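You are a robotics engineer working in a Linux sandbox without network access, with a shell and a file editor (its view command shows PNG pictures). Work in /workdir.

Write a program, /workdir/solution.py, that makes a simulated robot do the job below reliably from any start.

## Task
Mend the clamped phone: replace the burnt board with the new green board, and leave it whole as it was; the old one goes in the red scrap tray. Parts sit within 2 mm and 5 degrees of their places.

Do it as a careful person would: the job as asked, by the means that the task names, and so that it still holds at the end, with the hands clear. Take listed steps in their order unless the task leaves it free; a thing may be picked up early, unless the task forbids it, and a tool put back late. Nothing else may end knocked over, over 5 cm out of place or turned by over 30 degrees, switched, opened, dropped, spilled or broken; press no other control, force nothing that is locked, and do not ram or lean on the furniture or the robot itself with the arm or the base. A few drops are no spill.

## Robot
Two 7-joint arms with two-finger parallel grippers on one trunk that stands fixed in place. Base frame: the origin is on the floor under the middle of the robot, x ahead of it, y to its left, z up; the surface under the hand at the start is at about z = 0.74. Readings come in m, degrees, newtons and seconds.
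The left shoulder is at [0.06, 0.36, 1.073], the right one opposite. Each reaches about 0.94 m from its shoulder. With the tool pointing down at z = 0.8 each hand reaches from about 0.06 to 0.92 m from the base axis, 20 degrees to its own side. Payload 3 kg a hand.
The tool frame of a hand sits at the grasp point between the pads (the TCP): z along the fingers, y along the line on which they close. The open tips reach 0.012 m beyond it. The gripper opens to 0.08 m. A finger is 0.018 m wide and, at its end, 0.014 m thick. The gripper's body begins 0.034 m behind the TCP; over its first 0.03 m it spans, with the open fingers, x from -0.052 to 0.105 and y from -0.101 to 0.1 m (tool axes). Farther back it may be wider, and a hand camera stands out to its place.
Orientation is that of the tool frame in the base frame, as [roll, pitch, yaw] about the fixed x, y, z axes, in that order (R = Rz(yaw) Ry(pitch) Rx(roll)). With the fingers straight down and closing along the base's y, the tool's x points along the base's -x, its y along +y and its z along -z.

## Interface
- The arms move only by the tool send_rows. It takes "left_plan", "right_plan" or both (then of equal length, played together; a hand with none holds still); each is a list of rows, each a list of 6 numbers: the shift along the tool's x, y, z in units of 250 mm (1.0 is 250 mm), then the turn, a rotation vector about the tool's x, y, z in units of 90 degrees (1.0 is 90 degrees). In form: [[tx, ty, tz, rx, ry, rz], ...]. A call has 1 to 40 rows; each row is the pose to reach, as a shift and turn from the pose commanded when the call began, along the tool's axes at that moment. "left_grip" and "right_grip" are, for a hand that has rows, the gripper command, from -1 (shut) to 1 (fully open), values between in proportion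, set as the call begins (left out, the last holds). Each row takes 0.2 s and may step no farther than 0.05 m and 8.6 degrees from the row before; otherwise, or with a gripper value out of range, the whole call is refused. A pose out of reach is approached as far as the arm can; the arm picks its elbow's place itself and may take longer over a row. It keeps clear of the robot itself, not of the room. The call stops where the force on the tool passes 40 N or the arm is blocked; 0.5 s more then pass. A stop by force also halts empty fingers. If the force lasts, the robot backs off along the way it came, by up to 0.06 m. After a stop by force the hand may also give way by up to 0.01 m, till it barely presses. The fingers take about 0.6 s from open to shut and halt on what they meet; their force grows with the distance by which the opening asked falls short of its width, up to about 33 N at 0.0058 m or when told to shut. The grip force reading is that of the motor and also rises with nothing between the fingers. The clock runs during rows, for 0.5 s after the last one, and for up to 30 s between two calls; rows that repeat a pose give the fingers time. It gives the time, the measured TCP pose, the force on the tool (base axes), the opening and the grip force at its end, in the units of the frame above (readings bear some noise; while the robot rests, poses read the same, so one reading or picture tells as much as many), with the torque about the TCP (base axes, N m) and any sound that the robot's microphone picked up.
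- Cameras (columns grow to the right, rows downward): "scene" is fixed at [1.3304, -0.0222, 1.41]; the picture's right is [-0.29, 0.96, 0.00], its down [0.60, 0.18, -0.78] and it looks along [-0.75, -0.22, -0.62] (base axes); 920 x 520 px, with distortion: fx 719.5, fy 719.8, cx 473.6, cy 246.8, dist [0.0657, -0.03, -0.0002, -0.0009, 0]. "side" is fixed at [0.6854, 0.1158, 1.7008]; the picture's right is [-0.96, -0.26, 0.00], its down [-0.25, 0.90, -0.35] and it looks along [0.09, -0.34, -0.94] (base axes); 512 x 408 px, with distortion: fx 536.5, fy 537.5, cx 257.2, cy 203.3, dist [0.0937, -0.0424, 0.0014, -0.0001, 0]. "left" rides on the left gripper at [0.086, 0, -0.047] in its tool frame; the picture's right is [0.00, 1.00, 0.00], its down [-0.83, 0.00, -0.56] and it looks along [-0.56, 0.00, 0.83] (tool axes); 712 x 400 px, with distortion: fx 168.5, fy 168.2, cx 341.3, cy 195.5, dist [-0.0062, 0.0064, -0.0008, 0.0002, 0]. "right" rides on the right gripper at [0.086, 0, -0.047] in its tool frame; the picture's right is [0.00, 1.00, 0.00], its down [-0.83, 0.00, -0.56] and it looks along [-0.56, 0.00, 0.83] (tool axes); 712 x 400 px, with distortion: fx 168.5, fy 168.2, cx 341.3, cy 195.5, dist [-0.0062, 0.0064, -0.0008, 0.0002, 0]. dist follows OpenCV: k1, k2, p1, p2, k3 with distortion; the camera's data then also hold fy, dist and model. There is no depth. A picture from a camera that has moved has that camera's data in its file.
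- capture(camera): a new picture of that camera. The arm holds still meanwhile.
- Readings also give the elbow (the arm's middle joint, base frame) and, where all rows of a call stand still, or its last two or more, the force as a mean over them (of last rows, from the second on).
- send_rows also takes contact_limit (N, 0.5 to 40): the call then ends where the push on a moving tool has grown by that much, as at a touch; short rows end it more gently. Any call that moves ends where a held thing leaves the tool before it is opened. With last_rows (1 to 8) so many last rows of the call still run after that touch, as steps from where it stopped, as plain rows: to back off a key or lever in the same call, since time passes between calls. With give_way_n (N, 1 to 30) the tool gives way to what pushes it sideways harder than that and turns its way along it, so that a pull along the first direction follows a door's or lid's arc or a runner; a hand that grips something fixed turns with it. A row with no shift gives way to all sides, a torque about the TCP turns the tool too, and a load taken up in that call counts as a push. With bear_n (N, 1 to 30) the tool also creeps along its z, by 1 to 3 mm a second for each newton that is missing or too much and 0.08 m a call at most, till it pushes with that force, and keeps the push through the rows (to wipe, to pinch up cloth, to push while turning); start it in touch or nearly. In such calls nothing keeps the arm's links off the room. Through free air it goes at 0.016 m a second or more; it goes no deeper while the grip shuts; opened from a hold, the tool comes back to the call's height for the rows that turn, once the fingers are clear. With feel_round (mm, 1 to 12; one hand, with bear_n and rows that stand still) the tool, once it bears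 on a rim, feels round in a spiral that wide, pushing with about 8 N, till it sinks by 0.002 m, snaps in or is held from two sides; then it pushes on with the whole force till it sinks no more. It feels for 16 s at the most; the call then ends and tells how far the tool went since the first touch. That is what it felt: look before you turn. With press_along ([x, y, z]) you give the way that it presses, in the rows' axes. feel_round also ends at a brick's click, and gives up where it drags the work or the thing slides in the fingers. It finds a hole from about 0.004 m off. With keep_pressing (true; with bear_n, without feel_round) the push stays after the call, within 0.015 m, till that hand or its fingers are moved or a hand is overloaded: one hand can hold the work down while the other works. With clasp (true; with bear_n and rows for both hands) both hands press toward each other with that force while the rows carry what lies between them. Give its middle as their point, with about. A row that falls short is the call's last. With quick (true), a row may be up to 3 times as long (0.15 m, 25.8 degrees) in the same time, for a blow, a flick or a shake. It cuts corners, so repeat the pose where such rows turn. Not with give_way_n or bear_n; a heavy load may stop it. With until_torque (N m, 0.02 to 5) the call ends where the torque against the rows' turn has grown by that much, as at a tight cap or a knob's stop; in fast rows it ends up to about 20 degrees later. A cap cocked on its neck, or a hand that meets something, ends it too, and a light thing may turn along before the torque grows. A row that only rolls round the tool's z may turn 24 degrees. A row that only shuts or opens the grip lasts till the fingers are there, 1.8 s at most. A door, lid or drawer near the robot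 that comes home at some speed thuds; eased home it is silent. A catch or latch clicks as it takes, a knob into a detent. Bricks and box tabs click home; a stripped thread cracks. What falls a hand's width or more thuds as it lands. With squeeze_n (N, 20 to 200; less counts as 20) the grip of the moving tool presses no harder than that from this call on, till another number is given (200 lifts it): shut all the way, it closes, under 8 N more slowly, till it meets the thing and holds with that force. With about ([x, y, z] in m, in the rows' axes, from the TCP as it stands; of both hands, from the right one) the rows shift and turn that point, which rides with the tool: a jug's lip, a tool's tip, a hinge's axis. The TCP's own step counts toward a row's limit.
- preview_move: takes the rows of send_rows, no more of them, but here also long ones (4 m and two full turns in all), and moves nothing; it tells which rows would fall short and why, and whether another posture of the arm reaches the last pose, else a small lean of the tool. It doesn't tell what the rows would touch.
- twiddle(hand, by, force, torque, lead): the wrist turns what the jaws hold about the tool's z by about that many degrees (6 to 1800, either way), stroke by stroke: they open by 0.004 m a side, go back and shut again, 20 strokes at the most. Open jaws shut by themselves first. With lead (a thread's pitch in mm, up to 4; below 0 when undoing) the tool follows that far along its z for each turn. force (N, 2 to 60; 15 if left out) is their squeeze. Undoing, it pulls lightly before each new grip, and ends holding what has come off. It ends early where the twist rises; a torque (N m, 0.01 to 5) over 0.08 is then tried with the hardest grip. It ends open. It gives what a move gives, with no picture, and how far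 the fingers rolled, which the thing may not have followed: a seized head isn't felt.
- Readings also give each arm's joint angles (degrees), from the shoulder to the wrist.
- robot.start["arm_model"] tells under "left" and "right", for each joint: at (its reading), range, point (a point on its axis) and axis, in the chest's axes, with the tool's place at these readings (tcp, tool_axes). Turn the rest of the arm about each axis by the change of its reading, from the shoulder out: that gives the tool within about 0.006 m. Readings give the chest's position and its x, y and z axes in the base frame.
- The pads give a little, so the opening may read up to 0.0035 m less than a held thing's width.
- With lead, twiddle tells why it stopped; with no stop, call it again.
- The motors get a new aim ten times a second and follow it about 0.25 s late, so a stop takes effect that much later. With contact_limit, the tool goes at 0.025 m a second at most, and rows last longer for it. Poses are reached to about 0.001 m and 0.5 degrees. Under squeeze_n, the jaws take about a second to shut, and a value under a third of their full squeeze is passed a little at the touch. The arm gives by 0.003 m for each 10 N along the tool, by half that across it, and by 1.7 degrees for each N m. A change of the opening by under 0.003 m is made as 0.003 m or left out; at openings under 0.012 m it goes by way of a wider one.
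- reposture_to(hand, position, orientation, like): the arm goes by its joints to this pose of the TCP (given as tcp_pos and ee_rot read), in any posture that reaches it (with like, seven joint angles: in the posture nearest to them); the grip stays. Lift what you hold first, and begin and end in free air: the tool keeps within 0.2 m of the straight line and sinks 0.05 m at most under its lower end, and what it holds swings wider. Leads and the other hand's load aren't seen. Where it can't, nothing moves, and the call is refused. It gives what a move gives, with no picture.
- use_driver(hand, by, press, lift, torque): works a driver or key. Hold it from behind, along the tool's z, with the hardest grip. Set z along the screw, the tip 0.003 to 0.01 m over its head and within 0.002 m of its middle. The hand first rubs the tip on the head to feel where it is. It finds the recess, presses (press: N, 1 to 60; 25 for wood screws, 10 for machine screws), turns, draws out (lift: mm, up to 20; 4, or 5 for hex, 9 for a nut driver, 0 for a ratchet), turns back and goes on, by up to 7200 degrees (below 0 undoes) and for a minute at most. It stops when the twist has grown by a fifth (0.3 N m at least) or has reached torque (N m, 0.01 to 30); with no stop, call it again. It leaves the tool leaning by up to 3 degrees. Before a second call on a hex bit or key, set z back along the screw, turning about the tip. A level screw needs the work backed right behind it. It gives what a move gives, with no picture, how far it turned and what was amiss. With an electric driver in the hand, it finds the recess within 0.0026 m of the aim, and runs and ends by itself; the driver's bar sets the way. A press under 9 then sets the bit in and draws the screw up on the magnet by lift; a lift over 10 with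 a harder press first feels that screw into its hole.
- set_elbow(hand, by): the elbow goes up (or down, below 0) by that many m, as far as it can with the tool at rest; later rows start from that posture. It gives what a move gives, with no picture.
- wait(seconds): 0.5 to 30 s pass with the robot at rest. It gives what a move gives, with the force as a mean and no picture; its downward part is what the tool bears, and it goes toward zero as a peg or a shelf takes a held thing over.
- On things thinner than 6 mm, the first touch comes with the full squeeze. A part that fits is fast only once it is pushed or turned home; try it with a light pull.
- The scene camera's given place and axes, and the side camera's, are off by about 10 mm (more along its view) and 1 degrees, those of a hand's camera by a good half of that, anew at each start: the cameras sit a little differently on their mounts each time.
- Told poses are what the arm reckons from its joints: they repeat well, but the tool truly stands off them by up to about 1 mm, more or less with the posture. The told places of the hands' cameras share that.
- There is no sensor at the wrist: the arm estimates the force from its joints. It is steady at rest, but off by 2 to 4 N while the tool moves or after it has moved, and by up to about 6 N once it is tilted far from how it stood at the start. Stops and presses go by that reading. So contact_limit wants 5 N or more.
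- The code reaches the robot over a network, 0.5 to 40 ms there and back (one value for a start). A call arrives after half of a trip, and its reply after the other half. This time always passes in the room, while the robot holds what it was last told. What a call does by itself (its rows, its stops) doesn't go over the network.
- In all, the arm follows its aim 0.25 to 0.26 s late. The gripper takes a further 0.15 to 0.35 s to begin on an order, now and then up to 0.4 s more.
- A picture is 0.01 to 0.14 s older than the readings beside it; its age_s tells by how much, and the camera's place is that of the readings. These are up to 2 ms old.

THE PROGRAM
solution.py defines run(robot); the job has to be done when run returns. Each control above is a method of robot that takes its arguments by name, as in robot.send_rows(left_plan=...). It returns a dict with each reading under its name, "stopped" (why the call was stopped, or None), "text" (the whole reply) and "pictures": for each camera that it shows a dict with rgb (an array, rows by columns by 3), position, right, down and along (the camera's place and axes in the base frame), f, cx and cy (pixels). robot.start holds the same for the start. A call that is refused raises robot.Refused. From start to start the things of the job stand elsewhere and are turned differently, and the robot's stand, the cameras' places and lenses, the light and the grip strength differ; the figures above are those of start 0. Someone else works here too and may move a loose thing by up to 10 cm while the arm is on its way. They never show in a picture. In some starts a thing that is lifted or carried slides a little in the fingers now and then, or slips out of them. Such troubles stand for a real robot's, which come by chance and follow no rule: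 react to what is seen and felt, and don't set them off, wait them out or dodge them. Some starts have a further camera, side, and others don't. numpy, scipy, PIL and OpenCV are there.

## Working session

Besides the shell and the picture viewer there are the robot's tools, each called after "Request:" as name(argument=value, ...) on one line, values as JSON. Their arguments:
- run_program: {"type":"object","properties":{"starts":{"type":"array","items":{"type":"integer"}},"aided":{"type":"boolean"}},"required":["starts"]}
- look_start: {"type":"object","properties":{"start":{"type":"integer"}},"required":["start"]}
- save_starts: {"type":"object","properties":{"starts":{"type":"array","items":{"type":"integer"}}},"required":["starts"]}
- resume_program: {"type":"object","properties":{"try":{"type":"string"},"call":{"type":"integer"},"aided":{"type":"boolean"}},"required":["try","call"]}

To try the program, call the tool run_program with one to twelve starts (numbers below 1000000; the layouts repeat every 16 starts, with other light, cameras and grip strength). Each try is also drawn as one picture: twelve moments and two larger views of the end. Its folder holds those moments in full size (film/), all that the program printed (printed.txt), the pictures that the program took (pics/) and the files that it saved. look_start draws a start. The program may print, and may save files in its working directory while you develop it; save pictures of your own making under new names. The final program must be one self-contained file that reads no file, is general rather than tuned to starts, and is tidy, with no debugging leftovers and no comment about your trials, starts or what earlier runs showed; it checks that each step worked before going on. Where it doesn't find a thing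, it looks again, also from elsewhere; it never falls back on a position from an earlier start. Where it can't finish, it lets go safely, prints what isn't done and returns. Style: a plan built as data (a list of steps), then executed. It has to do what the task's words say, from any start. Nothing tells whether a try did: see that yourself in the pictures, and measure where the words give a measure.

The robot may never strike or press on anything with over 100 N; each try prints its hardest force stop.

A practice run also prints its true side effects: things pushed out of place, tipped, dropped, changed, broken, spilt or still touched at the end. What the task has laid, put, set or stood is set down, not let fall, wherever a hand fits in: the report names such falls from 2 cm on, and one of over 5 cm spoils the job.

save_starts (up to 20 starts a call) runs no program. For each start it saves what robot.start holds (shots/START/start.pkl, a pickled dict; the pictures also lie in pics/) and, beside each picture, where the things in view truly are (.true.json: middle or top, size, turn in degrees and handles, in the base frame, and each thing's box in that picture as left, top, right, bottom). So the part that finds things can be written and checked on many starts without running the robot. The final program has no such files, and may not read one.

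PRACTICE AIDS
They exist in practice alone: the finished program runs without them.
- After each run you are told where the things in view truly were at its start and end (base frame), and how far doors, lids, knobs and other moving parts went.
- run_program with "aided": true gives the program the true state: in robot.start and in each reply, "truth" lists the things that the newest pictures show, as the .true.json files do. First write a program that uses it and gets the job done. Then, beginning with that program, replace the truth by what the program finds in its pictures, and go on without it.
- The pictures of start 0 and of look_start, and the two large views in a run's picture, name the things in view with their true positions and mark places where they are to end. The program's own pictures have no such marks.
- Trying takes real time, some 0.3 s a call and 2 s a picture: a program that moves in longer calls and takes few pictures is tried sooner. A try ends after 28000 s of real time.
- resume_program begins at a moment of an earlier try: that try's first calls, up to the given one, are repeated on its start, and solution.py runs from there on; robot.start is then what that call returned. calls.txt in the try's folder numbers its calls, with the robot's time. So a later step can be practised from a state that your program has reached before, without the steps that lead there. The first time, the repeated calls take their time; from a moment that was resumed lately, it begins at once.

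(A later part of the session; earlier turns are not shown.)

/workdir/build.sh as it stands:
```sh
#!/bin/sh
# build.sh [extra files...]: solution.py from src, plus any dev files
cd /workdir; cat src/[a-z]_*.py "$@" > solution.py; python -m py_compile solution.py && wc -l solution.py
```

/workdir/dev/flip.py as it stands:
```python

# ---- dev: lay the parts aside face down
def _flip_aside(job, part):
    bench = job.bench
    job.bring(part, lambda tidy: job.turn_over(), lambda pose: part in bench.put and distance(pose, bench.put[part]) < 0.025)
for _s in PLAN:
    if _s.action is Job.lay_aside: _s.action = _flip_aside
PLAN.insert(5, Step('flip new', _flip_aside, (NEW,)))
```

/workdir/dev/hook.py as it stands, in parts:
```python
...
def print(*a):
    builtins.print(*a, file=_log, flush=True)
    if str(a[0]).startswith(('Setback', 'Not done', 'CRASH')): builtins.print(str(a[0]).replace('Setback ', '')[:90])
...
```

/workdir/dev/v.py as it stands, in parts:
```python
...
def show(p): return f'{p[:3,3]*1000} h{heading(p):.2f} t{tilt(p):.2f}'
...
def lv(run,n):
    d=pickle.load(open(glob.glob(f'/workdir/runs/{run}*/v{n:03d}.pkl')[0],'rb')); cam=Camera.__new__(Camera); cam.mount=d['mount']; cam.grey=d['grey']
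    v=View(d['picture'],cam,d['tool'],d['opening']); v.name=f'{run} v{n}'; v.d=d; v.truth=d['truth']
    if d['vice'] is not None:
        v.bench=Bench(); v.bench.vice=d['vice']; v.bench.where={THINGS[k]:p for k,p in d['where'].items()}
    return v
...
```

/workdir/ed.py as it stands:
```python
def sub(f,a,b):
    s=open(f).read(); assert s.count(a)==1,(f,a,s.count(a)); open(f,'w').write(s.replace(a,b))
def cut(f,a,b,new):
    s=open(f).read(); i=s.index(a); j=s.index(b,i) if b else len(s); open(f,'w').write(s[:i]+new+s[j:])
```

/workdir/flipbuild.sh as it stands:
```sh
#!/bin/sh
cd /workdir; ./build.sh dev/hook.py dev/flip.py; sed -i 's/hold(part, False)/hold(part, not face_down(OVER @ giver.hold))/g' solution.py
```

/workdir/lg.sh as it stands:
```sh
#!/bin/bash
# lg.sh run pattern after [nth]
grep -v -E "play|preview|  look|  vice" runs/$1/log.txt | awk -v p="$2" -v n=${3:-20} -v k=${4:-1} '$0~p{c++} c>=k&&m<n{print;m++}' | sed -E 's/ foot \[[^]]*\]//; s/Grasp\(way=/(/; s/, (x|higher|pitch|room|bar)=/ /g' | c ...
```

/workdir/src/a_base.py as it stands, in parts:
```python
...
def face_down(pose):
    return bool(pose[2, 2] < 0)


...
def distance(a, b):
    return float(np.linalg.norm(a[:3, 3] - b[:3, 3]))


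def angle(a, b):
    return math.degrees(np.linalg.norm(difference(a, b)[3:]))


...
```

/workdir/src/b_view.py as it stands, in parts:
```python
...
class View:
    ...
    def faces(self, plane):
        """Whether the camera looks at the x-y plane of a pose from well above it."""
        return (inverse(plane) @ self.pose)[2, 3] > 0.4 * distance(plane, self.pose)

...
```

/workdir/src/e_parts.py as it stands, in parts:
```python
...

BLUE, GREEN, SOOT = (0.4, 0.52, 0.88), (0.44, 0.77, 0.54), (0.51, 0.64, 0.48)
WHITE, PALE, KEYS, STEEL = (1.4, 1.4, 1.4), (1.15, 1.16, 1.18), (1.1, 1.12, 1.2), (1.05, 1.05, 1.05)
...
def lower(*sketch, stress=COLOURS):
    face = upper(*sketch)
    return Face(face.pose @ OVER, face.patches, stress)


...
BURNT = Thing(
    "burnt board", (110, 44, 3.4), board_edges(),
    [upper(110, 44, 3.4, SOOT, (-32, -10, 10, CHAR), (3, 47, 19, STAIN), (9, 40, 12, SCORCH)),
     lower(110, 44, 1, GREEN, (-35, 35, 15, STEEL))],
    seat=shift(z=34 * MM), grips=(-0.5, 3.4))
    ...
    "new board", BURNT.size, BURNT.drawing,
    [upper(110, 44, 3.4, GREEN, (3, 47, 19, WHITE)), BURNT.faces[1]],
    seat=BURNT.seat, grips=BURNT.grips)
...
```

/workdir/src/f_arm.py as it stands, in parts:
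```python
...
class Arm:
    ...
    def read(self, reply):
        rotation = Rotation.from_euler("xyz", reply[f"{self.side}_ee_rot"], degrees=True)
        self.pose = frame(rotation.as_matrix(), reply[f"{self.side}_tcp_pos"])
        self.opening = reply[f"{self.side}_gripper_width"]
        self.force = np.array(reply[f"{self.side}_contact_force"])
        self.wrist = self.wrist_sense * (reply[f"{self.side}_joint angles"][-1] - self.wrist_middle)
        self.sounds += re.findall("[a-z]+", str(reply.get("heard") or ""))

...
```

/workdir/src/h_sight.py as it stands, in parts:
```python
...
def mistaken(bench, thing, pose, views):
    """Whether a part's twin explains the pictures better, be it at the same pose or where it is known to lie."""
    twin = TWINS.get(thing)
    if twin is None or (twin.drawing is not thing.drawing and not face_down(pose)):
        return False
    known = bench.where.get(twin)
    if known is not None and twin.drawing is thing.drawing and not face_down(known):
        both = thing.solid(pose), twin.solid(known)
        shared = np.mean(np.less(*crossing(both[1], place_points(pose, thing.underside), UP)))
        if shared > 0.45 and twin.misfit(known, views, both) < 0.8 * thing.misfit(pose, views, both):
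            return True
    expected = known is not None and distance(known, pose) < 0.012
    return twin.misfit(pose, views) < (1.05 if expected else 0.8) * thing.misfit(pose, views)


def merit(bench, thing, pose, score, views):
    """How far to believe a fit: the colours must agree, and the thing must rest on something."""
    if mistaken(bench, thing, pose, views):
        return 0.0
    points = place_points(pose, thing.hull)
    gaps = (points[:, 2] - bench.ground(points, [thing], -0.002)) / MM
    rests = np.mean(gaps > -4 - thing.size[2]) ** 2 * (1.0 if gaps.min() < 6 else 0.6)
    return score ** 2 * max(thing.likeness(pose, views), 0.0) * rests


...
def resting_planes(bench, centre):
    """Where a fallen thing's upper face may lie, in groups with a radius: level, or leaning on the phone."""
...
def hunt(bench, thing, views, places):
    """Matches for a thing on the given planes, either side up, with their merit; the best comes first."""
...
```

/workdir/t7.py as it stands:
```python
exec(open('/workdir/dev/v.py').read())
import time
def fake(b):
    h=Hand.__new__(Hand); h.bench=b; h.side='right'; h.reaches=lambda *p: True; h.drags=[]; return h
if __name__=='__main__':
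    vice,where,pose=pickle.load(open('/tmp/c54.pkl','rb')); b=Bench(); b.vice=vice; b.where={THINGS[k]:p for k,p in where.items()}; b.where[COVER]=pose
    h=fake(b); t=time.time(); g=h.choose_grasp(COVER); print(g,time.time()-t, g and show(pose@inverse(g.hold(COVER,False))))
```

```bash
cd /workdir && python - <<'EOF'
exec(open('ed.py').read())
sub('src/e_parts.py','''BLUE, GREEN, SOOT = (0.4, 0.52, 0.88), (0.44, 0.77, 0.54), (0.51, 0.64, 0.48)''','''BLUE, GREEN, SOOT, BROWN = (0.4, 0.52, 0.88), (0.44, 0.77, 0.54), (0.51, 0.64, 0.48), (0.55, 0.53, 0.41)''')
sub('src/e_parts.py','''     lower(110, 44, 1, GREEN, (-35, 35, 15, STEEL))],''','''     lower(110, 44, 1, BROWN, (-35, 35, 15, STEEL))],''')
sub('src/e_parts.py','''(3, 47, 19, WHITE)), BURNT.faces[1]],''','''(3, 47, 19, WHITE)), lower(110, 44, 1, GREEN, (-35, 35, 15, STEEL))],''')
sub('src/h_sight.py',''' and twin.drawing is thing.drawing and not face_down(known):''',''' and twin.drawing is thing.drawing:''')
EOF
cat > t13.py <<'EOF'
__name__='x'; exec(open('/workdir/t7.py').read())
def tr(v,name):
    for t in v.truth or []:
        if t['name']==name: return t['centre'],t['tilt']
def test(run,ns,thing,name):
    vs=[lv(run,n) for n in ns]; b=vs[0].bench; b.where.pop(thing,None)
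    res=hunt(b,thing,vs,resting_planes(b,vs[0].tool[:3,3])); seen=[]
    for p,m in res:
        if len(seen)<2 and all(distance(p,o)>.004 or angle(p,o)>8 for o,_ in seen): seen.append((p,m))
    print(run,ns,*[f'{show(p)} {m:.2f} |' for p,m in seen],tr(vs[1],name),flush=True)
    return b,res[0][0]
if __name__=='x' and len(sys.argv)<2:
  b,p=test('038_start40',(45,46),BURNT,'burnt board')
  pickle.dump((b.vice,{k.name:q for k,q in b.where.items()},p),open('/tmp/c_40.pkl','wb'))
  test('038_start40',(47,48),BURNT,'burnt board')
  test('038_start40',(49,50),BURNT,'burnt board')
EOF
python t13.py
```

```text
038_start40 (45, 46) [ 775.53 -196.8   758.87] h91.96 t158.08 0.70 | [ 835.21 -212.56  780.34] h-89.18 t177.05 0.12 | ([0.776, -0.197, 0.758], 159)
038_start40 (47, 48) [ 775.64 -196.71  758.74] h91.86 t158.34 0.70 | [ 835.48 -212.35  780.56] h-89.20 t176.34 0.10 | ([0.776, -0.197, 0.758], 159)
038_start40 (49, 50) [ 775.82 -197.18  758.35] h91.92 t158.84 0.56 | [ 837.43 -212.58  778.81] h89.44 t180.00 0.20 | ([0.776, -0.197, 0.758], 159)
```

```bash
cd /workdir && sed -i 's/np.mean(gaps > -4 - thing.size\[2\]) \*\* 2/np.mean(gaps > -thing.size[2]) ** 2/' src/h_sight.py && grep -n "rests =" src/h_sight.py && (python t13.py > /tmp/a.txt & python t9.py > /tmp/b.txt; wait; cat /tmp/a.txt /tmp/b.txt)
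```

```text
84:    rests = np.mean(gaps > -thing.size[2]) ** 2 * (1.0 if gaps.min() < 6 else 0.6)
038_start40 (45, 46) [ 775.53 -196.8   758.87] h91.96 t158.08 0.70 | [ 778.02 -194.01  770.32] h92.04 t152.99 0.08 | ([0.776, -0.197, 0.758], 159)
038_start40 (47, 48) [ 775.64 -196.71  758.74] h91.86 t158.34 0.70 | [ 779.05 -193.89  770.17] h-88.16 t153.64 0.07 | ([0.776, -0.197, 0.758], 159)
038_start40 (49, 50) [ 775.82 -197.18  758.35] h91.92 t158.84 0.56 | [ 837.43 -212.58  778.81] h89.44 t180.00 0.09 | ([0.776, -0.197, 0.758], 159)
036_start57 (33, 34) [ 638.51 -200.37  752.08] h90.60 t0.00 0.41 | [ 620.48 -197.7   785.65] h-90.83 t177.63 0.02 | ([0.639, -0.201, 0.754], 0)
036_start57 (37, 38) [ 836.57 -211.11  780.77] h-89.73 t176.95 0.08 | [ 833.67 -212.73  788.39] h-90.42 t172.37 0.04 | None
036_start57 (39, 40) [ 638.92 -199.83  751.92] h90.54 t0.00 0.33 | [ 638.46 -149.82  751.94] h-89.51 t0.00 0.15 | ([0.639, -0.201, 0.754], 0)
036_start59 (45, 46) [ 732.38 -154.29  755.88] h-92.09 t114.46 0.02 | [ 704.16 -174.52  771.7 ] h11.22 t148.97 0.02 | ([0.682, -0.204, 0.76], 33)
036_start59 (47, 48) [ 681.91 -204.46  759.56] h90.16 t27.06 0.20 | [ 670.57 -204.48  764.7 ] h90.25 t30.38 0.05 | ([0.682, -0.204, 0.76], 33)
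036_start59 (53, 54) [ 515.35 -217.84  743.92] h117.65 t0.00 0.20 | [ 516.57 -216.82  748.12] h117.10 t23.03 0.09 | ([0.515, -0.218, 0.746], 0)
036_start53 (36, 37) [ 788.53 -204.49  757.69] h89.92 t0.00 0.40 | [ 835.96 -202.98  782.07] h90.03 t180.00 0.08 | ([0.788, -0.204, 0.76], 0)
036_start53 (40, 41) [ 697.95 -164.51  768.51] h-9.31 t164.98 0.05 | [ 701.25 -165.91  765.08] h169.39 t166.68 0.04 | ([0.779, -0.124, 0.758], 24)
036_start56 (40, 41) [ 748.56 -202.73  753.85] h89.96 t21.28 0.38 | [ 739.91 -202.78  756.99] h90.26 t19.59 0.08 | ([0.749, -0.203, 0.756], 21)
036_start56 (46, 47) [ 759.16 -149.54  749.69] h89.71 t9.20 0.43 | [ 759.22 -149.49  757.33] h89.91 t20.42 0.09 | ([0.759, -0.15, 0.752], 8)
```

```bash
cd /workdir && ./flipbuild.sh
```

```text
1779 solution.py
```

Request:
run_program(starts=[41,42], aided=true)

```text
start 41: the program ran to its end; ended at 995 s after 531 calls; force stops 0; side effects: none; picture: runs/039_start41/film.png
truly, at the start (base frame, m): new green board middle [0.714, -0.203, 0.758], turned -180.0 degrees; small screen middle [0.836, -0.231, 0.787], turned -180.0 degrees; keypad middle [0.836, -0.175, 0.789], turned -180.0 degrees; rear shell middle [0.836, -0.203, 0.781], turned -180.0 degrees; front cover middle [0.836, -0.203, 0.785], turned -180.0 degrees; scrap top [0.631, -0.203, 0.752], turned -180.0 degrees; red scrap tray middle [0.631, -0.203, 0.757], turned -180.0 degrees; repair leaflet middle [0.834, -0.484, 0.873], turned 179.0 degrees
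truly, at the end (base frame, m): new green board middle [0.837, -0.203, 0.784], turned -180.0 degrees; small screen middle [0.837, -0.231, 0.787], turned -180.0 degrees; keypad middle [0.837, -0.175, 0.789], turned -180.0 degrees; rear shell middle [0.836, -0.203, 0.781], turned -180.0 degrees; front cover middle [0.836, -0.203, 0.785], turned 180.0 degrees; burnt board middle [0.632, -0.201, 0.754], turned -180.0 degrees; scrap top [0.631, -0.203, 0.752], turned -180.0 degrees; red scrap tray middle [0.631, -0.203, 0.757], turned -180.0 degrees; repair leaflet middle [0.834, -0.484, 0.873], turned 179.0 degrees; phone vice middle [0.836, -0.203, 0.762], turned -180.0 degrees; repair job board middle [0.836, -0.213, 0.748], turned -180.0 degrees
(fit the screen): the arm stopped: stopped in row 6 (right hand): the held thing left the

start 42: the program ran to its end; ended at 1165 s after 584 calls; force stops 0; side effects: none; picture: runs/039_start42/film.png
truly, at the start (base frame, m): new green board middle [0.714, -0.203, 0.758], turned -180.0 degrees; small screen middle [0.836, -0.231, 0.787], turned -180.0 degrees; keypad middle [0.836, -0.175, 0.789], turned -180.0 degrees; rear shell middle [0.836, -0.203, 0.781], turned -180.0 degrees; front cover middle [0.836, -0.203, 0.785], turned -180.0 degrees; scrap top [0.631, -0.203, 0.752], turned -180.0 degrees; red scrap tray middle [0.631, -0.203, 0.757], turned -180.0 degrees; repair leaflet middle [0.87, -0.483, 0.873], turned 180.0 degrees; phone vice middle [0.836, -0.203, 0.762], turned -180.0 degrees
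truly, at the end (base frame, m): new green board middle [0.836, -0.203, 0.784], turned -180.0 degrees; small screen middle [0.836, -0.23, 0.787], turned -180.0 degrees; keypad middle [0.836, -0.175, 0.789], turned 180.0 degrees; rear shell middle [0.836, -0.203, 0.781], turned 180.0 degrees; front cover middle [0.836, -0.203, 0.785], turned 180.0 degrees; burnt board middle [0.63, -0.201, 0.754], turned 179.0 degrees; scrap top [0.631, -0.203, 0.752], turned -180.0 degrees; red scrap tray middle [0.631, -0.203, 0.757], turned -180.0 degrees; repair leaflet middle [0.87, -0.483, 0.873], turned 180.0 degrees; phone vice middle [0.836, -0.203, 0.762], turned 180.0 degrees; repair job board middle [0.836, -0.213, 0.748], turned -180.0 degrees
(take the keypad out): the arm stopped: stopped in row 7 (right hand): the held thing left
(fit the new board): the fingers missed the new board
(fit the screen): the arm stopped: stopped in row 7 (right hand): the held thing left the
```

```bash
cd /workdir && ./build.sh dev/hook.py dev/drops.py
```

```text
1789 solution.py
```

Request:
run_program(starts=[40,43,44,45,46,47,48,49], aided=true)

```text
start 40: the program ran to its end; ended at 511 s after 321 calls; force stops 0; side effects: none; picture: runs/040_start40/film.png
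truly, at the start (base frame, m): new green board middle [0.714, -0.203, 0.758], turned -180.0 degrees; small screen middle [0.836, -0.231, 0.787], turned -180.0 degrees; keypad middle [0.836, -0.175, 0.789], turned -180.0 degrees; rear shell middle [0.836, -0.203, 0.781], turned -180.0 degrees; front cover middle [0.836, -0.203, 0.785], turned -180.0 degrees; scrap top [0.631, -0.203, 0.752], turned -180.0 degrees; red scrap tray middle [0.631, -0.203, 0.757], turned -180.0 degrees
truly, at the end (base frame, m): new green board middle [0.836, -0.203, 0.784], turned -180.0 degrees; small screen middle [0.836, -0.231, 0.787], turned -180.0 degrees; keypad middle [0.836, -0.175, 0.789], turned 180.0 degrees; rear shell middle [0.836, -0.203, 0.781], turned 180.0 degrees; front cover middle [0.836, -0.203, 0.785], turned -180.0 degrees; burnt board middle [0.63, -0.201, 0.754], turned 179.0 degrees; scrap top [0.631, -0.203, 0.752], turned -180.0 degrees; red scrap tray middle [0.631, -0.203, 0.757], turned -180.0 degrees; repair leaflet middle [0.785, -0.473, 0.873], turned 180.0 degrees; phone vice middle [0.836, -0.203, 0.762], turned 180.0 degrees; repair job board middle [0.836, -0.213, 0.748], turned -180.0 degrees
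(take the cover off): dropped front cover
(take the cover off): dropped front cover
(take the screen out): dropped screen
(take the screen out): dropped screen

start 43: the program ran to its end; ended at 651 s after 384 calls; force stops 0; side effects: none; picture: runs/040_start43/film.png
truly, at the start (base frame, m): new green board middle [0.714, -0.203, 0.758], turned -180.0 degrees; small screen middle [0.836, -0.231, 0.787], turned -180.0 degrees; keypad middle [0.836, -0.175, 0.789], turned -180.0 degrees; rear shell middle [0.836, -0.203, 0.781], turned -180.0 degrees; front cover middle [0.836, -0.203, 0.785], turned -180.0 degrees; scrap top [0.631, -0.203, 0.752], turned -180.0 degrees; red scrap tray middle [0.631, -0.203, 0.757], turned -180.0 degrees
truly, at the end (base frame, m): new green board middle [0.837, -0.202, 0.784], turned -180.0 degrees; small screen middle [0.836, -0.23, 0.787], turned 180.0 degrees; keypad middle [0.837, -0.175, 0.789], turned 180.0 degrees; rear shell middle [0.836, -0.203, 0.781], turned -180.0 degrees; front cover middle [0.836, -0.203, 0.785], turned 180.0 degrees; burnt board middle [0.631, -0.201, 0.754], turned 180.0 degrees; scrap top [0.631, -0.203, 0.752], turned -180.0 degrees; red scrap tray middle [0.631, -0.203, 0.757], turned -180.0 degrees; repair leaflet middle [0.859, -0.474, 0.873], turned -179.0 degrees; phone vice middle [0.836, -0.203, 0.762], turned -180.0 degrees; repair job board middle [0.836, -0.213, 0.748], turned -180.0 degrees
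(take the cover off): dropped front cover
(take the keypad out): dropped keypad
(take the keypad out): dropped keypad
(put the cover on): dropped front cover
(put the cover on): the arm stopped: out of reach
(put the cover on): the arm stopped: out of reach

start 44: the program ran to its end; ended at 556 s after 347 calls; force stops 0; side effects: none; picture: runs/040_start44/film.png
truly, at the start (base frame, m): new green board middle [0.714, -0.203, 0.758], turned -180.0 degrees; small screen middle [0.836, -0.231, 0.787], turned -180.0 degrees; keypad middle [0.836, -0.175, 0.789], turned -180.0 degrees; rear shell middle [0.836, -0.203, 0.781], turned -180.0 degrees; front cover middle [0.836, -0.203, 0.785], turned -180.0 degrees; scrap top [0.631, -0.203, 0.752], turned -180.0 degrees; red scrap tray middle [0.631, -0.203, 0.757], turned -180.0 degrees; repair leaflet middle [0.836, -0.479, 0.873], turned -180.0 degrees; phone vice middle [0.836, -0.203, 0.762], turned -180.0 degrees
truly, at the end (base frame, m): new green board middle [0.835, -0.203, 0.784], turned -179.0 degrees; small screen middle [0.835, -0.231, 0.787], turned -180.0 degrees; keypad middle [0.834, -0.176, 0.789], turned -179.0 degrees; rear shell middle [0.835, -0.203, 0.781], turned -179.0 degrees; front cover middle [0.835, -0.203, 0.785], turned -179.0 degrees; burnt board middle [0.631, -0.202, 0.754], turned -180.0 degrees; scrap top [0.631, -0.203, 0.752], turned -180.0 degrees; red scrap tray middle [0.631, -0.203, 0.757], turned -180.0 degrees; repair leaflet middle [0.836, -0.479, 0.873], turned -180.0 degrees; phone vice middle [0.835, -0.203, 0.762], turned -179.0 degrees; repair job board middle [0.836, -0.213, 0.748], turned -180.0 degrees
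(take the cover off): dropped front cover
(take the keypad out): dropped keypad
(take the keypad out): dropped keypad
(take the screen out): dropped screen
(take the screen out): dropped screen

start 45: the program ran to its end; ended at 751 s after 441 calls; force stops 0; side effects: none; picture: runs/040_start45/film.png
truly, at the start (base frame, m): new green board middle [0.714, -0.203, 0.758], turned -180.0 degrees; small screen middle [0.836, -0.231, 0.787], turned -180.0 degrees; keypad middle [0.836, -0.175, 0.789], turned -180.0 degrees; rear shell middle [0.836, -0.203, 0.781], turned -180.0 degrees; front cover middle [0.836, -0.203, 0.785], turned -180.0 degrees; scrap top [0.631, -0.203, 0.752], turned -180.0 degrees; red scrap tray middle [0.631, -0.203, 0.757], turned -180.0 degrees; repair leaflet middle [0.836, -0.479, 0.873], turned -180.0 degrees
truly, at the end (base frame, m): new green board middle [0.836, -0.202, 0.784], turned -180.0 degrees; small screen middle [0.836, -0.23, 0.787], turned -180.0 degrees; keypad middle [0.836, -0.175, 0.789], turned -180.0 degrees; rear shell middle [0.836, -0.202, 0.781], turned -180.0 degrees; front cover middle [0.836, -0.202, 0.785], turned -180.0 degrees; burnt board middle [0.631, -0.201, 0.754], turned 180.0 degrees; scrap top [0.631, -0.203, 0.752], turned -180.0 degrees; red scrap tray middle [0.631, -0.203, 0.757], turned -180.0 degrees; repair leaflet middle [0.836, -0.479, 0.873], turned -180.0 degrees; phone vice middle [0.836, -0.202, 0.762], turned -180.0 degrees; repair job board middle [0.836, -0.213, 0.748], turned -180.0 degrees
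(fit the new board): dropped new board
(fit the new board): dropped new board
(fit the screen): dropped screen
(fit the keypad): dropped keypad
(put the cover on): dropped front cover
(put the cover on): the fingers missed the front cover

start 46: the program ran to its end; ended at 671 s after 397 calls; force stops 0; side effects: none; picture: runs/040_start46/film.png
truly, at the start (base frame, m): new green board middle [0.714, -0.203, 0.758], turned 180.0 degrees; small screen middle [0.836, -0.231, 0.787], turned -180.0 degrees; keypad middle [0.836, -0.176, 0.789], turned 180.0 degrees; rear shell middle [0.836, -0.203, 0.781], turned -180.0 degrees; front cover middle [0.836, -0.203, 0.785], turned -180.0 degrees; scrap top [0.631, -0.203, 0.752], turned 180.0 degrees; repair leaflet middle [0.836, -0.48, 0.873], turned 180.0 degrees; red scrap tray middle [0.631, -0.203, 0.757], turned 180.0 degrees
truly, at the end (base frame, m): new green board middle [0.836, -0.203, 0.784], turned -180.0 degrees; small screen middle [0.836, -0.231, 0.787], turned -179.0 degrees; keypad middle [0.836, -0.175, 0.789], turned -180.0 degrees; rear shell middle [0.836, -0.203, 0.781], turned 180.0 degrees; front cover middle [0.836, -0.203, 0.785], turned 180.0 degrees; burnt board middle [0.632, -0.2, 0.754], turned 179.0 degrees; scrap top [0.631, -0.203, 0.752], turned 180.0 degrees; red scrap tray middle [0.631, -0.203, 0.757], turned 180.0 degrees; repair leaflet middle [0.836, -0.48, 0.873], turned 180.0 degrees; phone vice middle [0.836, -0.203, 0.762], turned 180.0 degrees; repair job board middle [0.836, -0.213, 0.748], turned 180.0 degrees
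(take the cover off): dropped front cover
(put the burnt board in the scrap tray): dropped burnt board
(put the burnt board in the scrap tray): dropped burnt board
(fit the screen): dropped screen

start 47: the program ran to its end; ended at 968 s after 502 calls; force stops 1, the hardest at 40 N; side effects: none; picture: runs/040_start47/film.png
truly, at the start (base frame, m): new green board middle [0.714, -0.203, 0.758], turned 180.0 degrees; small screen middle [0.836, -0.231, 0.787], turned -180.0 degrees; keypad middle [0.836, -0.176, 0.789], turned 180.0 degrees; rear shell middle [0.836, -0.203, 0.781], turned -180.0 degrees; front cover middle [0.836, -0.203, 0.785], turned -180.0 degrees; scrap top [0.631, -0.203, 0.752], turned 180.0 degrees; red scrap tray middle [0.631, -0.203, 0.757], turned 180.0 degrees; repair leaflet middle [0.836, -0.48, 0.873], turned 180.0 degrees
truly, at the end (base frame, m): new green board middle [0.907, -0.342, 0.75], turned -107.0 degrees; small screen middle [0.714, -0.103, 0.75], turned 180.0 degrees; keypad middle [0.675, -0.024, 0.743], turned -180.0 degrees; rear shell middle [0.836, -0.204, 0.781], turned -180.0 degrees; front cover middle [0.616, 0.077, 0.747], turned -180.0 degrees; burnt board middle [0.63, -0.201, 0.754], turned 180.0 degrees; scrap top [0.631, -0.203, 0.752], turned -180.0 degrees; red scrap tray middle [0.631, -0.203, 0.757], turned -180.0 degrees; repair leaflet middle [0.836, -0.48, 0.873], turned 180.0 degrees; phone vice middle [0.836, -0.204, 0.762], turned -180.0 degrees; repair job board middle [0.836, -0.213, 0.748], turned -180.0 degrees
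(take the cover off): dropped front cover
(fit the new board): dropped new board
(fit the new board): the fingers missed the new board
(fit the new board): dropped new board
(fit the new board): the new board does not come to its place
(fit the new board): the fingers can't get at the new board
(fit the new board): the fingers can't get at the new board
(fit the new board): the fingers can't get at the new board
(fit the new board): the fingers can't get at the new board
Not done: fit the new board; fit the screen; fit the keypad; put the cover on; press the c

start 48: the program ran to its end; ended at 607 s after 369 calls; force stops 0; side effects: none; picture: runs/040_start48/film.png
truly, at the start (base frame, m): new green board middle [0.714, -0.203, 0.758], turned -180.0 degrees; small screen middle [0.836, -0.231, 0.787], turned -180.0 degrees; keypad middle [0.836, -0.175, 0.789], turned -180.0 degrees; rear shell middle [0.836, -0.203, 0.781], turned -180.0 degrees; front cover middle [0.836, -0.203, 0.785], turned -180.0 degrees; scrap top [0.631, -0.203, 0.752], turned -180.0 degrees; red scrap tray middle [0.631, -0.203, 0.757], turned -180.0 degrees
truly, at the end (base frame, m): new green board middle [0.835, -0.203, 0.784], turned -180.0 degrees; small screen middle [0.835, -0.231, 0.787], turned -180.0 degrees; keypad middle [0.835, -0.176, 0.789], turned -180.0 degrees; rear shell middle [0.835, -0.203, 0.781], turned -180.0 degrees; front cover middle [0.835, -0.203, 0.785], turned -180.0 degrees; burnt board middle [0.631, -0.201, 0.754], turned -180.0 degrees; scrap top [0.631, -0.203, 0.752], turned -180.0 degrees; red scrap tray middle [0.631, -0.203, 0.757], turned -180.0 degrees; repair leaflet middle [0.825, -0.479, 0.873],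 turned -179.0 degrees; phone vice middle [0.835, -0.203, 0.762], turned -180.0 degrees; repair job board middle [0.836, -0.213, 0.748], turned -180.0 degrees
(fit the screen): dropped screen
(put the cover on): dropped front cover
(put the cover on): dropped front cover
(put the cover on): the arm stopped: out of reach

start 49: the program ran to its end; ended at 840 s after 423 calls; force stops 0; side effects: none; picture: runs/040_start49/film.png
truly, at the start (base frame, m): new green board middle [0.714, -0.203, 0.758], turned -180.0 degrees; small screen middle [0.836, -0.231, 0.787], turned -180.0 degrees; keypad middle [0.836, -0.175, 0.789], turned -180.0 degrees; rear shell middle [0.836, -0.203, 0.781], turned -180.0 degrees; front cover middle [0.836, -0.203, 0.785], turned -180.0 degrees; scrap top [0.631, -0.203, 0.752], turned -180.0 degrees; red scrap tray middle [0.631, -0.203, 0.757], turned -180.0 degrees
truly, at the end (base frame, m): new green board middle [0.836, -0.203, 0.784], turned -180.0 degrees; small screen middle [0.837, -0.231, 0.787], turned 180.0 degrees; keypad middle [0.836, -0.175, 0.789], turned -180.0 degrees; rear shell middle [0.836, -0.203, 0.781], turned 180.0 degrees; front cover middle [0.836, -0.203, 0.785], turned -180.0 degrees; burnt board middle [0.631, -0.201, 0.754], turned -180.0 degrees; scrap top [0.631, -0.203, 0.752], turned -180.0 degrees; red scrap tray middle [0.631, -0.203, 0.757], turned -180.0 degrees; repair leaflet middle [0.865, -0.482, 0.873], turned 180.0 degrees; phone vice middle [0.836, -0.203, 0.762], turned 180.0 degrees; repair job board middle [0.836, -0.213, 0.748], turned -180.0 degrees
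(take the cover off): dropped front cover
(take the cover off): the fingers missed the front cover
(take the cover off): dropped front cover
(take the keypad out): the arm stopped: out of reach
(fit the new board): dropped new board
(fit the new board): dropped new board
```

```bash
cd /workdir; ./lg.sh 040_start47 "DROP new" 110 | grep -v -E "REGROUP|SEEK|measure" | awk '/hunt/{h++; if(h%2==0) next} {print}' | sed -E 's/(hunt new board \[[^]]*\] [0-9.]+).*TRUE/\1 TRUE/' | cut -c1-150 | head -64
```

```text
DROP new board [807.0 -204.0 803.0 h89.9 t0.0]
Setback (fit the new board): dropped new board
  hunt new board [767.6 -204.5 756.9 h91.7 t163.0] 0.83 TRUE [0.768, -0.204, 0.756] h-88 t164
 GRASP new board None
 SHOVE new board
  way [  2. -60.  -0.] [765.7 -136.8 769.9 h91.8 t180.0]
  hunt burnt board [630.1 -151.7 750.2 h-90.3 t0.0] 0.17 [634.0 -180.7 756.8 h-101.1 t157.9] 0.05 [634.3 -140.6 767.8 h-91.6 t6.3] 0.05 TRUE [0.63, -0
  hunt new board [758.9 -264.3 755.4 h88.7 t166.5] 0.85 TRUE [0.759, -0.264, 0.755] h-92 t167
 GRASP new board x=-36.0 higher=1.2 roll=13.5 room=7.0
Setback (fit the new board): the fingers missed the new board
  hunt new board [748.8 -262.7 750.0 h94.9 t8.7] 0.71 TRUE [0.749, -0.262, 0.752] h95 t9
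 GRASP new board None
 SHOVE new board
  way [  3. -30.  -0.] [743.2 -194.9 760.7 h95.0 t180.0]
  hunt new board [737.6 -294.9 747.7 h88.6 t0.0] 0.70 TRUE [0.738, -0.294, 0.75] h89 t0
 GRASP new board room=7.0
  in_hand new board -0.0 0.1 -0.7 -0.0 -0.2 -0.0 0.94 [737.1 -294.8 779.1 h88.6 t0.2] TRUE [0.737, -0.294, 0.782] h89 t0
DROP new board [814.7 -223.1 803.1 h89.5 t0.2]
Setback (fit the new board): dropped new board
  hunt new board [805.1 -224.2 773.0 h90.1 t48.1] 0.55 TRUE [0.804, -0.224, 0.774] h90 t48
 GRASP new board None
 SHOVE new board
  way [  0. -40.  -0.] [803.7 -156.0 793.7 h90.1 t180.0]
  hunt new board [771.0 -232.3 754.4 h84.8 t18.6] 0.80 TRUE [0.771, -0.232, 0.756] h84 t18
 GRASP new board None
 SHOVE new board
  way [ -3. -30.  -0.] [776.6 -164.4 769.9 h84.8 t180.0]
 GRASP new board None
 SHOVE new board
  way [ -3. -30.  -0.] [777.0 -159.3 769.9 h174.9 t180.0]
  hunt new board [759.9 -260.7 751.1 h84.9 t12.0] 0.81 TRUE [0.76, -0.26, 0.753] h85 t12
 GRASP new board None
 SHOVE new board
  way [ -3. -30.  -0.] [766.0 -187.8 760.7 h174.9 t180.0]
  hunt new board [804.3 -306.8 751.5 h157.8 t15.3] 0.81 TRUE [0.804, -0.307, 0.754] h158 t15
 GRASP new board None
 SHOVE new board
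  way [-28.  11.   0.] None
  way [ 8. 18. -0.] None
  way [-0. 20.  0.] None
  way [-30.  -0.   0.] None
  way [-11. -28.   0.] None
  way [  0. -30.  -0.] [792.1 -248.3 769.9 h-179.9 t180.0]
  hunt new board [802.7 -312.3 747.4 h162.8 t0.0] 0.79 TRUE [0.803, -0.312, 0.75] h163 t0
 GRASP new board None
 SHOVE new board
  way [-29.   9.   0.] None
  way [-70.  -0.   0.] None
  way [ -9. -29.   0.] None
  way [  0. -30.  -0.] None
  way [ 67. -21.  -0.] [732.9 -290.7 760.7 h72.8 t180.0]
```

```bash
cd /workdir && for s in 43 48 49; do grep -B1 "the arm stopped: out of reach" runs/040_start$s/log.txt | grep play | sed -E 's/ F \[[^]]*\]//; s/right hand out of reach, approached as far as the arm can//' | cut -c1-260; done; grep -E "stopped" runs/040_start47/log.txt | cut -c1-300 | head -5
```

```text
    play r 21 to [835.5 -202.0 821.4 h89.9 t179.9] e 61.6 -47.9 0.1 0.2 -0.0 19.3 w 0.0513 j [-21, 91, 85, 63, -88, 85, -208] el [0.3841, -0.396, 1.0613] : row 16 (row 16: joint 7 at its end (1 is at the shoulder); short by 0.017 m and 4.0 degrees) 
    play r 23 to [835.1 -259.9 840.8 h90.0 t180.0] e 219.2 -155.3 31.7 0.0 -0.2 0.1 w 0.0603 j [-24, 90, 83, 85, -90, 84, -209] el [0.3819, -0.412, 1.0611] : row 7 (row 7: joint 7 at its end (1 is at the shoulder); short by 0.003 m and 0.0 degrees) 
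    play r 16 to [835.1 -203.2 821.7 h89.9 t179.7] e 55.3 -49.8 0.5 0.0 -0.0 19.0 w 0.051 j [-23, 91, 84, 65, -88, 84, -208] el [0.383, -0.406, 1.0619] : row 11 (row 11: joint 7 at its end (1 is at the shoulder); short by 0.015 m and 4.0 degrees) 
    play r 20 to [829.8 -206.3 840.4 h89.9 t180.0] e 177.2 -149.2 31.6 0.1 0.1 -0.3 w 0.0601 j [-22, 91, 84, 83, -90, 84, -209] el [0.3839, -0.402, 1.059] : row 7 (row 7: joint 7 at its end (1 is at the shoulder); short by 0.016 m and 0.0 degrees) 
    play r 18 to [835.5 -224.0 768.5 h89.6 t180.0] e -0.0 -0.3 -34.8 0.1 0.1 -0.1 F [ 0.7 -0.7  0.1] w 0.03 j [8, 67, 5, 52, -5, 61, 102] el [0.3789, -0.3111, 1.122] stopped in row 8 (right hand): the force on the tool changed by as much as was asked; the commanded pose now lies on the row's line, a
    play r 1 to [758.5 -300.4 760.5 h88.6 t179.4] e 0.6 1.2 -19.8 0.2 0.2 0.2 F [-3.4  0.6  9.5] w 0.0135 j [26, 54, -26, 86, 30, 48, 80] el [0.3449, -0.2621, 1.1979] stopped in row 1 (right hand): the force on the tool passed its limit at 40 N (the readings are from after the stop); the commanded p
    play r 16 to [776.6 -164.4 769.9 h84.8 t180.0] e 0.1 0.6 -0.6 -0.0 -0.2 -0.1 F [ 1.1 -0.6 -1.9] w 0.0 j [36, 64, -30, 71, 34, 54, 95] el [0.3392, -0.2091, 1.15] stopped in row 16 (right hand): the force on the tool changed by as much as was asked; the commanded pose now lies on the row's line, a
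```

```bash
cd /workdir && grep -A9 "766.0 -187.8 760.7 h174.9" runs/040_start47/log.txt | grep -E "play" | sed -E 's/ j \[[^]]*\] el \[[^]]*\]//' | cut -c1-200 | head -8; echo; awk '/DROP front cover/{c++} c>=2' runs/040_start49/log.txt | grep -E "play r|GRASP|STRAI|Setback|SEEK" | sed -E 's/ e .* j / j /; s/    play r//' | cut -c1-130 | awk '/out of reach/{print; exit} {print}' | awk 'NR%2==1 || /GRASP|SEEK/' | head -36
```

```text
    play r 18 to [766.0 -187.8 790.1 h174.9 t180.0] e -0.2 0.4 -0.4 0.0 -0.1 0.0 F [ 1.4 -1.4 -1.8] w 0.0  
    play r 11 to [766.0 -187.8 760.7 h174.9 t180.0] e -0.3 -0.2 0.3 0.0 -0.1 0.0 F [ 0.8 -1.1  0.1] w 0.0  
    play r 13 to [763.0 -221.7 760.7 h174.9 t180.0] e -0.4 0.2 -0.0 0.0 -0.1 0.0 F [ 0.9 -0.1 -1.8] w 0.0  
    play r 7 to [763.0 -221.7 790.7 h174.9 t180.0] e 0.1 0.0 0.6 0.0 -0.1 0.0 F [ 0.3  0.  -1.7] w 0.0  
    play r 18 to [766.0 -187.8 867.8 h90.1 t180.0] e -0.2 0.0 -0.3 -0.1 0.2 -0.2 F [ 1.9 -1.3 -2. ] w 0.0795  
    play r 18 to [766.0 -187.8 867.8 h-179.9 t180.0] e -0.2 -0.2 -0.1 0.2 0.1 0.0 F [ 0.7 -2.1 -1. ] w 0.0795  

 1 to [684.8 53.5 804.3 h98.9 t143.3] j [10, 56, 24, 84, 27, 37, 83] el [0.353, -0.2739, 1.1881]  
 1 to [684.8 53.5 804.3 h98.9 t143.3] j [10, 56, 24, 84, 27, 37, 83] el [0.353, -0.2739, 1.1881]  
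 SEEK
 18 to [684.9 53.1 868.1 h179.9 t180.0] j [30, 50, 4, 74, -4, 57, 36] el [0.31, -0.2062, 1.215]  
 19 to [655.6 32.0 809.8 h179.9 t180.0] j [32, 48, 2, 85, -2, 47, 35] el [0.3059, -0.2049, 1.2221]  
 GRASP front cover room=7.0
 36 to [635.5 31.7 785.4 h17.8 t180.0] j [5, 56, 36, 88, -40, 50, -142] el [0.3529, -0.284, 1.1951]  
 4 to [635.3 31.8 754.9 h17.9 t180.0] j [6, 59, 34, 86, -41, 48, -142] el [0.3591, -0.2801, 1.176]  
 7 to [635.3 31.8 766.9 h17.9 t180.0] j [6, 58, 35, 87, -40, 48, -142] el [0.3572, -0.2821, 1.1831]  
 4 to [635.3 31.8 794.7 h17.8 t179.9] j [5, 55, 36, 88, -39, 50, -142] el [0.3519, -0.2871, 1.2001]  
 4 to [616.1 77.6 774.5 h-0.2 t179.8] j [12, 58, 32, 84, -37, 49, -123] el [0.347, -0.251, 1.1829]  
 2 to [616.1 77.6 754.5 h-0.2 t179.8] j [13, 60, 31, 83, -37, 48, -122] el [0.35, -0.2471, 1.1709]  
 5 to [616.1 77.6 770.5 h-0.2 t179.8] j [13, 58, 32, 84, -37, 49, -122] el [0.348, -0.2502, 1.181]  
 19 to [616.6 47.7 795.1 h89.9 t180.0] j [0, 59, 46, 89, -49, 54, -208] el [0.3609, -0.3028, 1.1861]  
```

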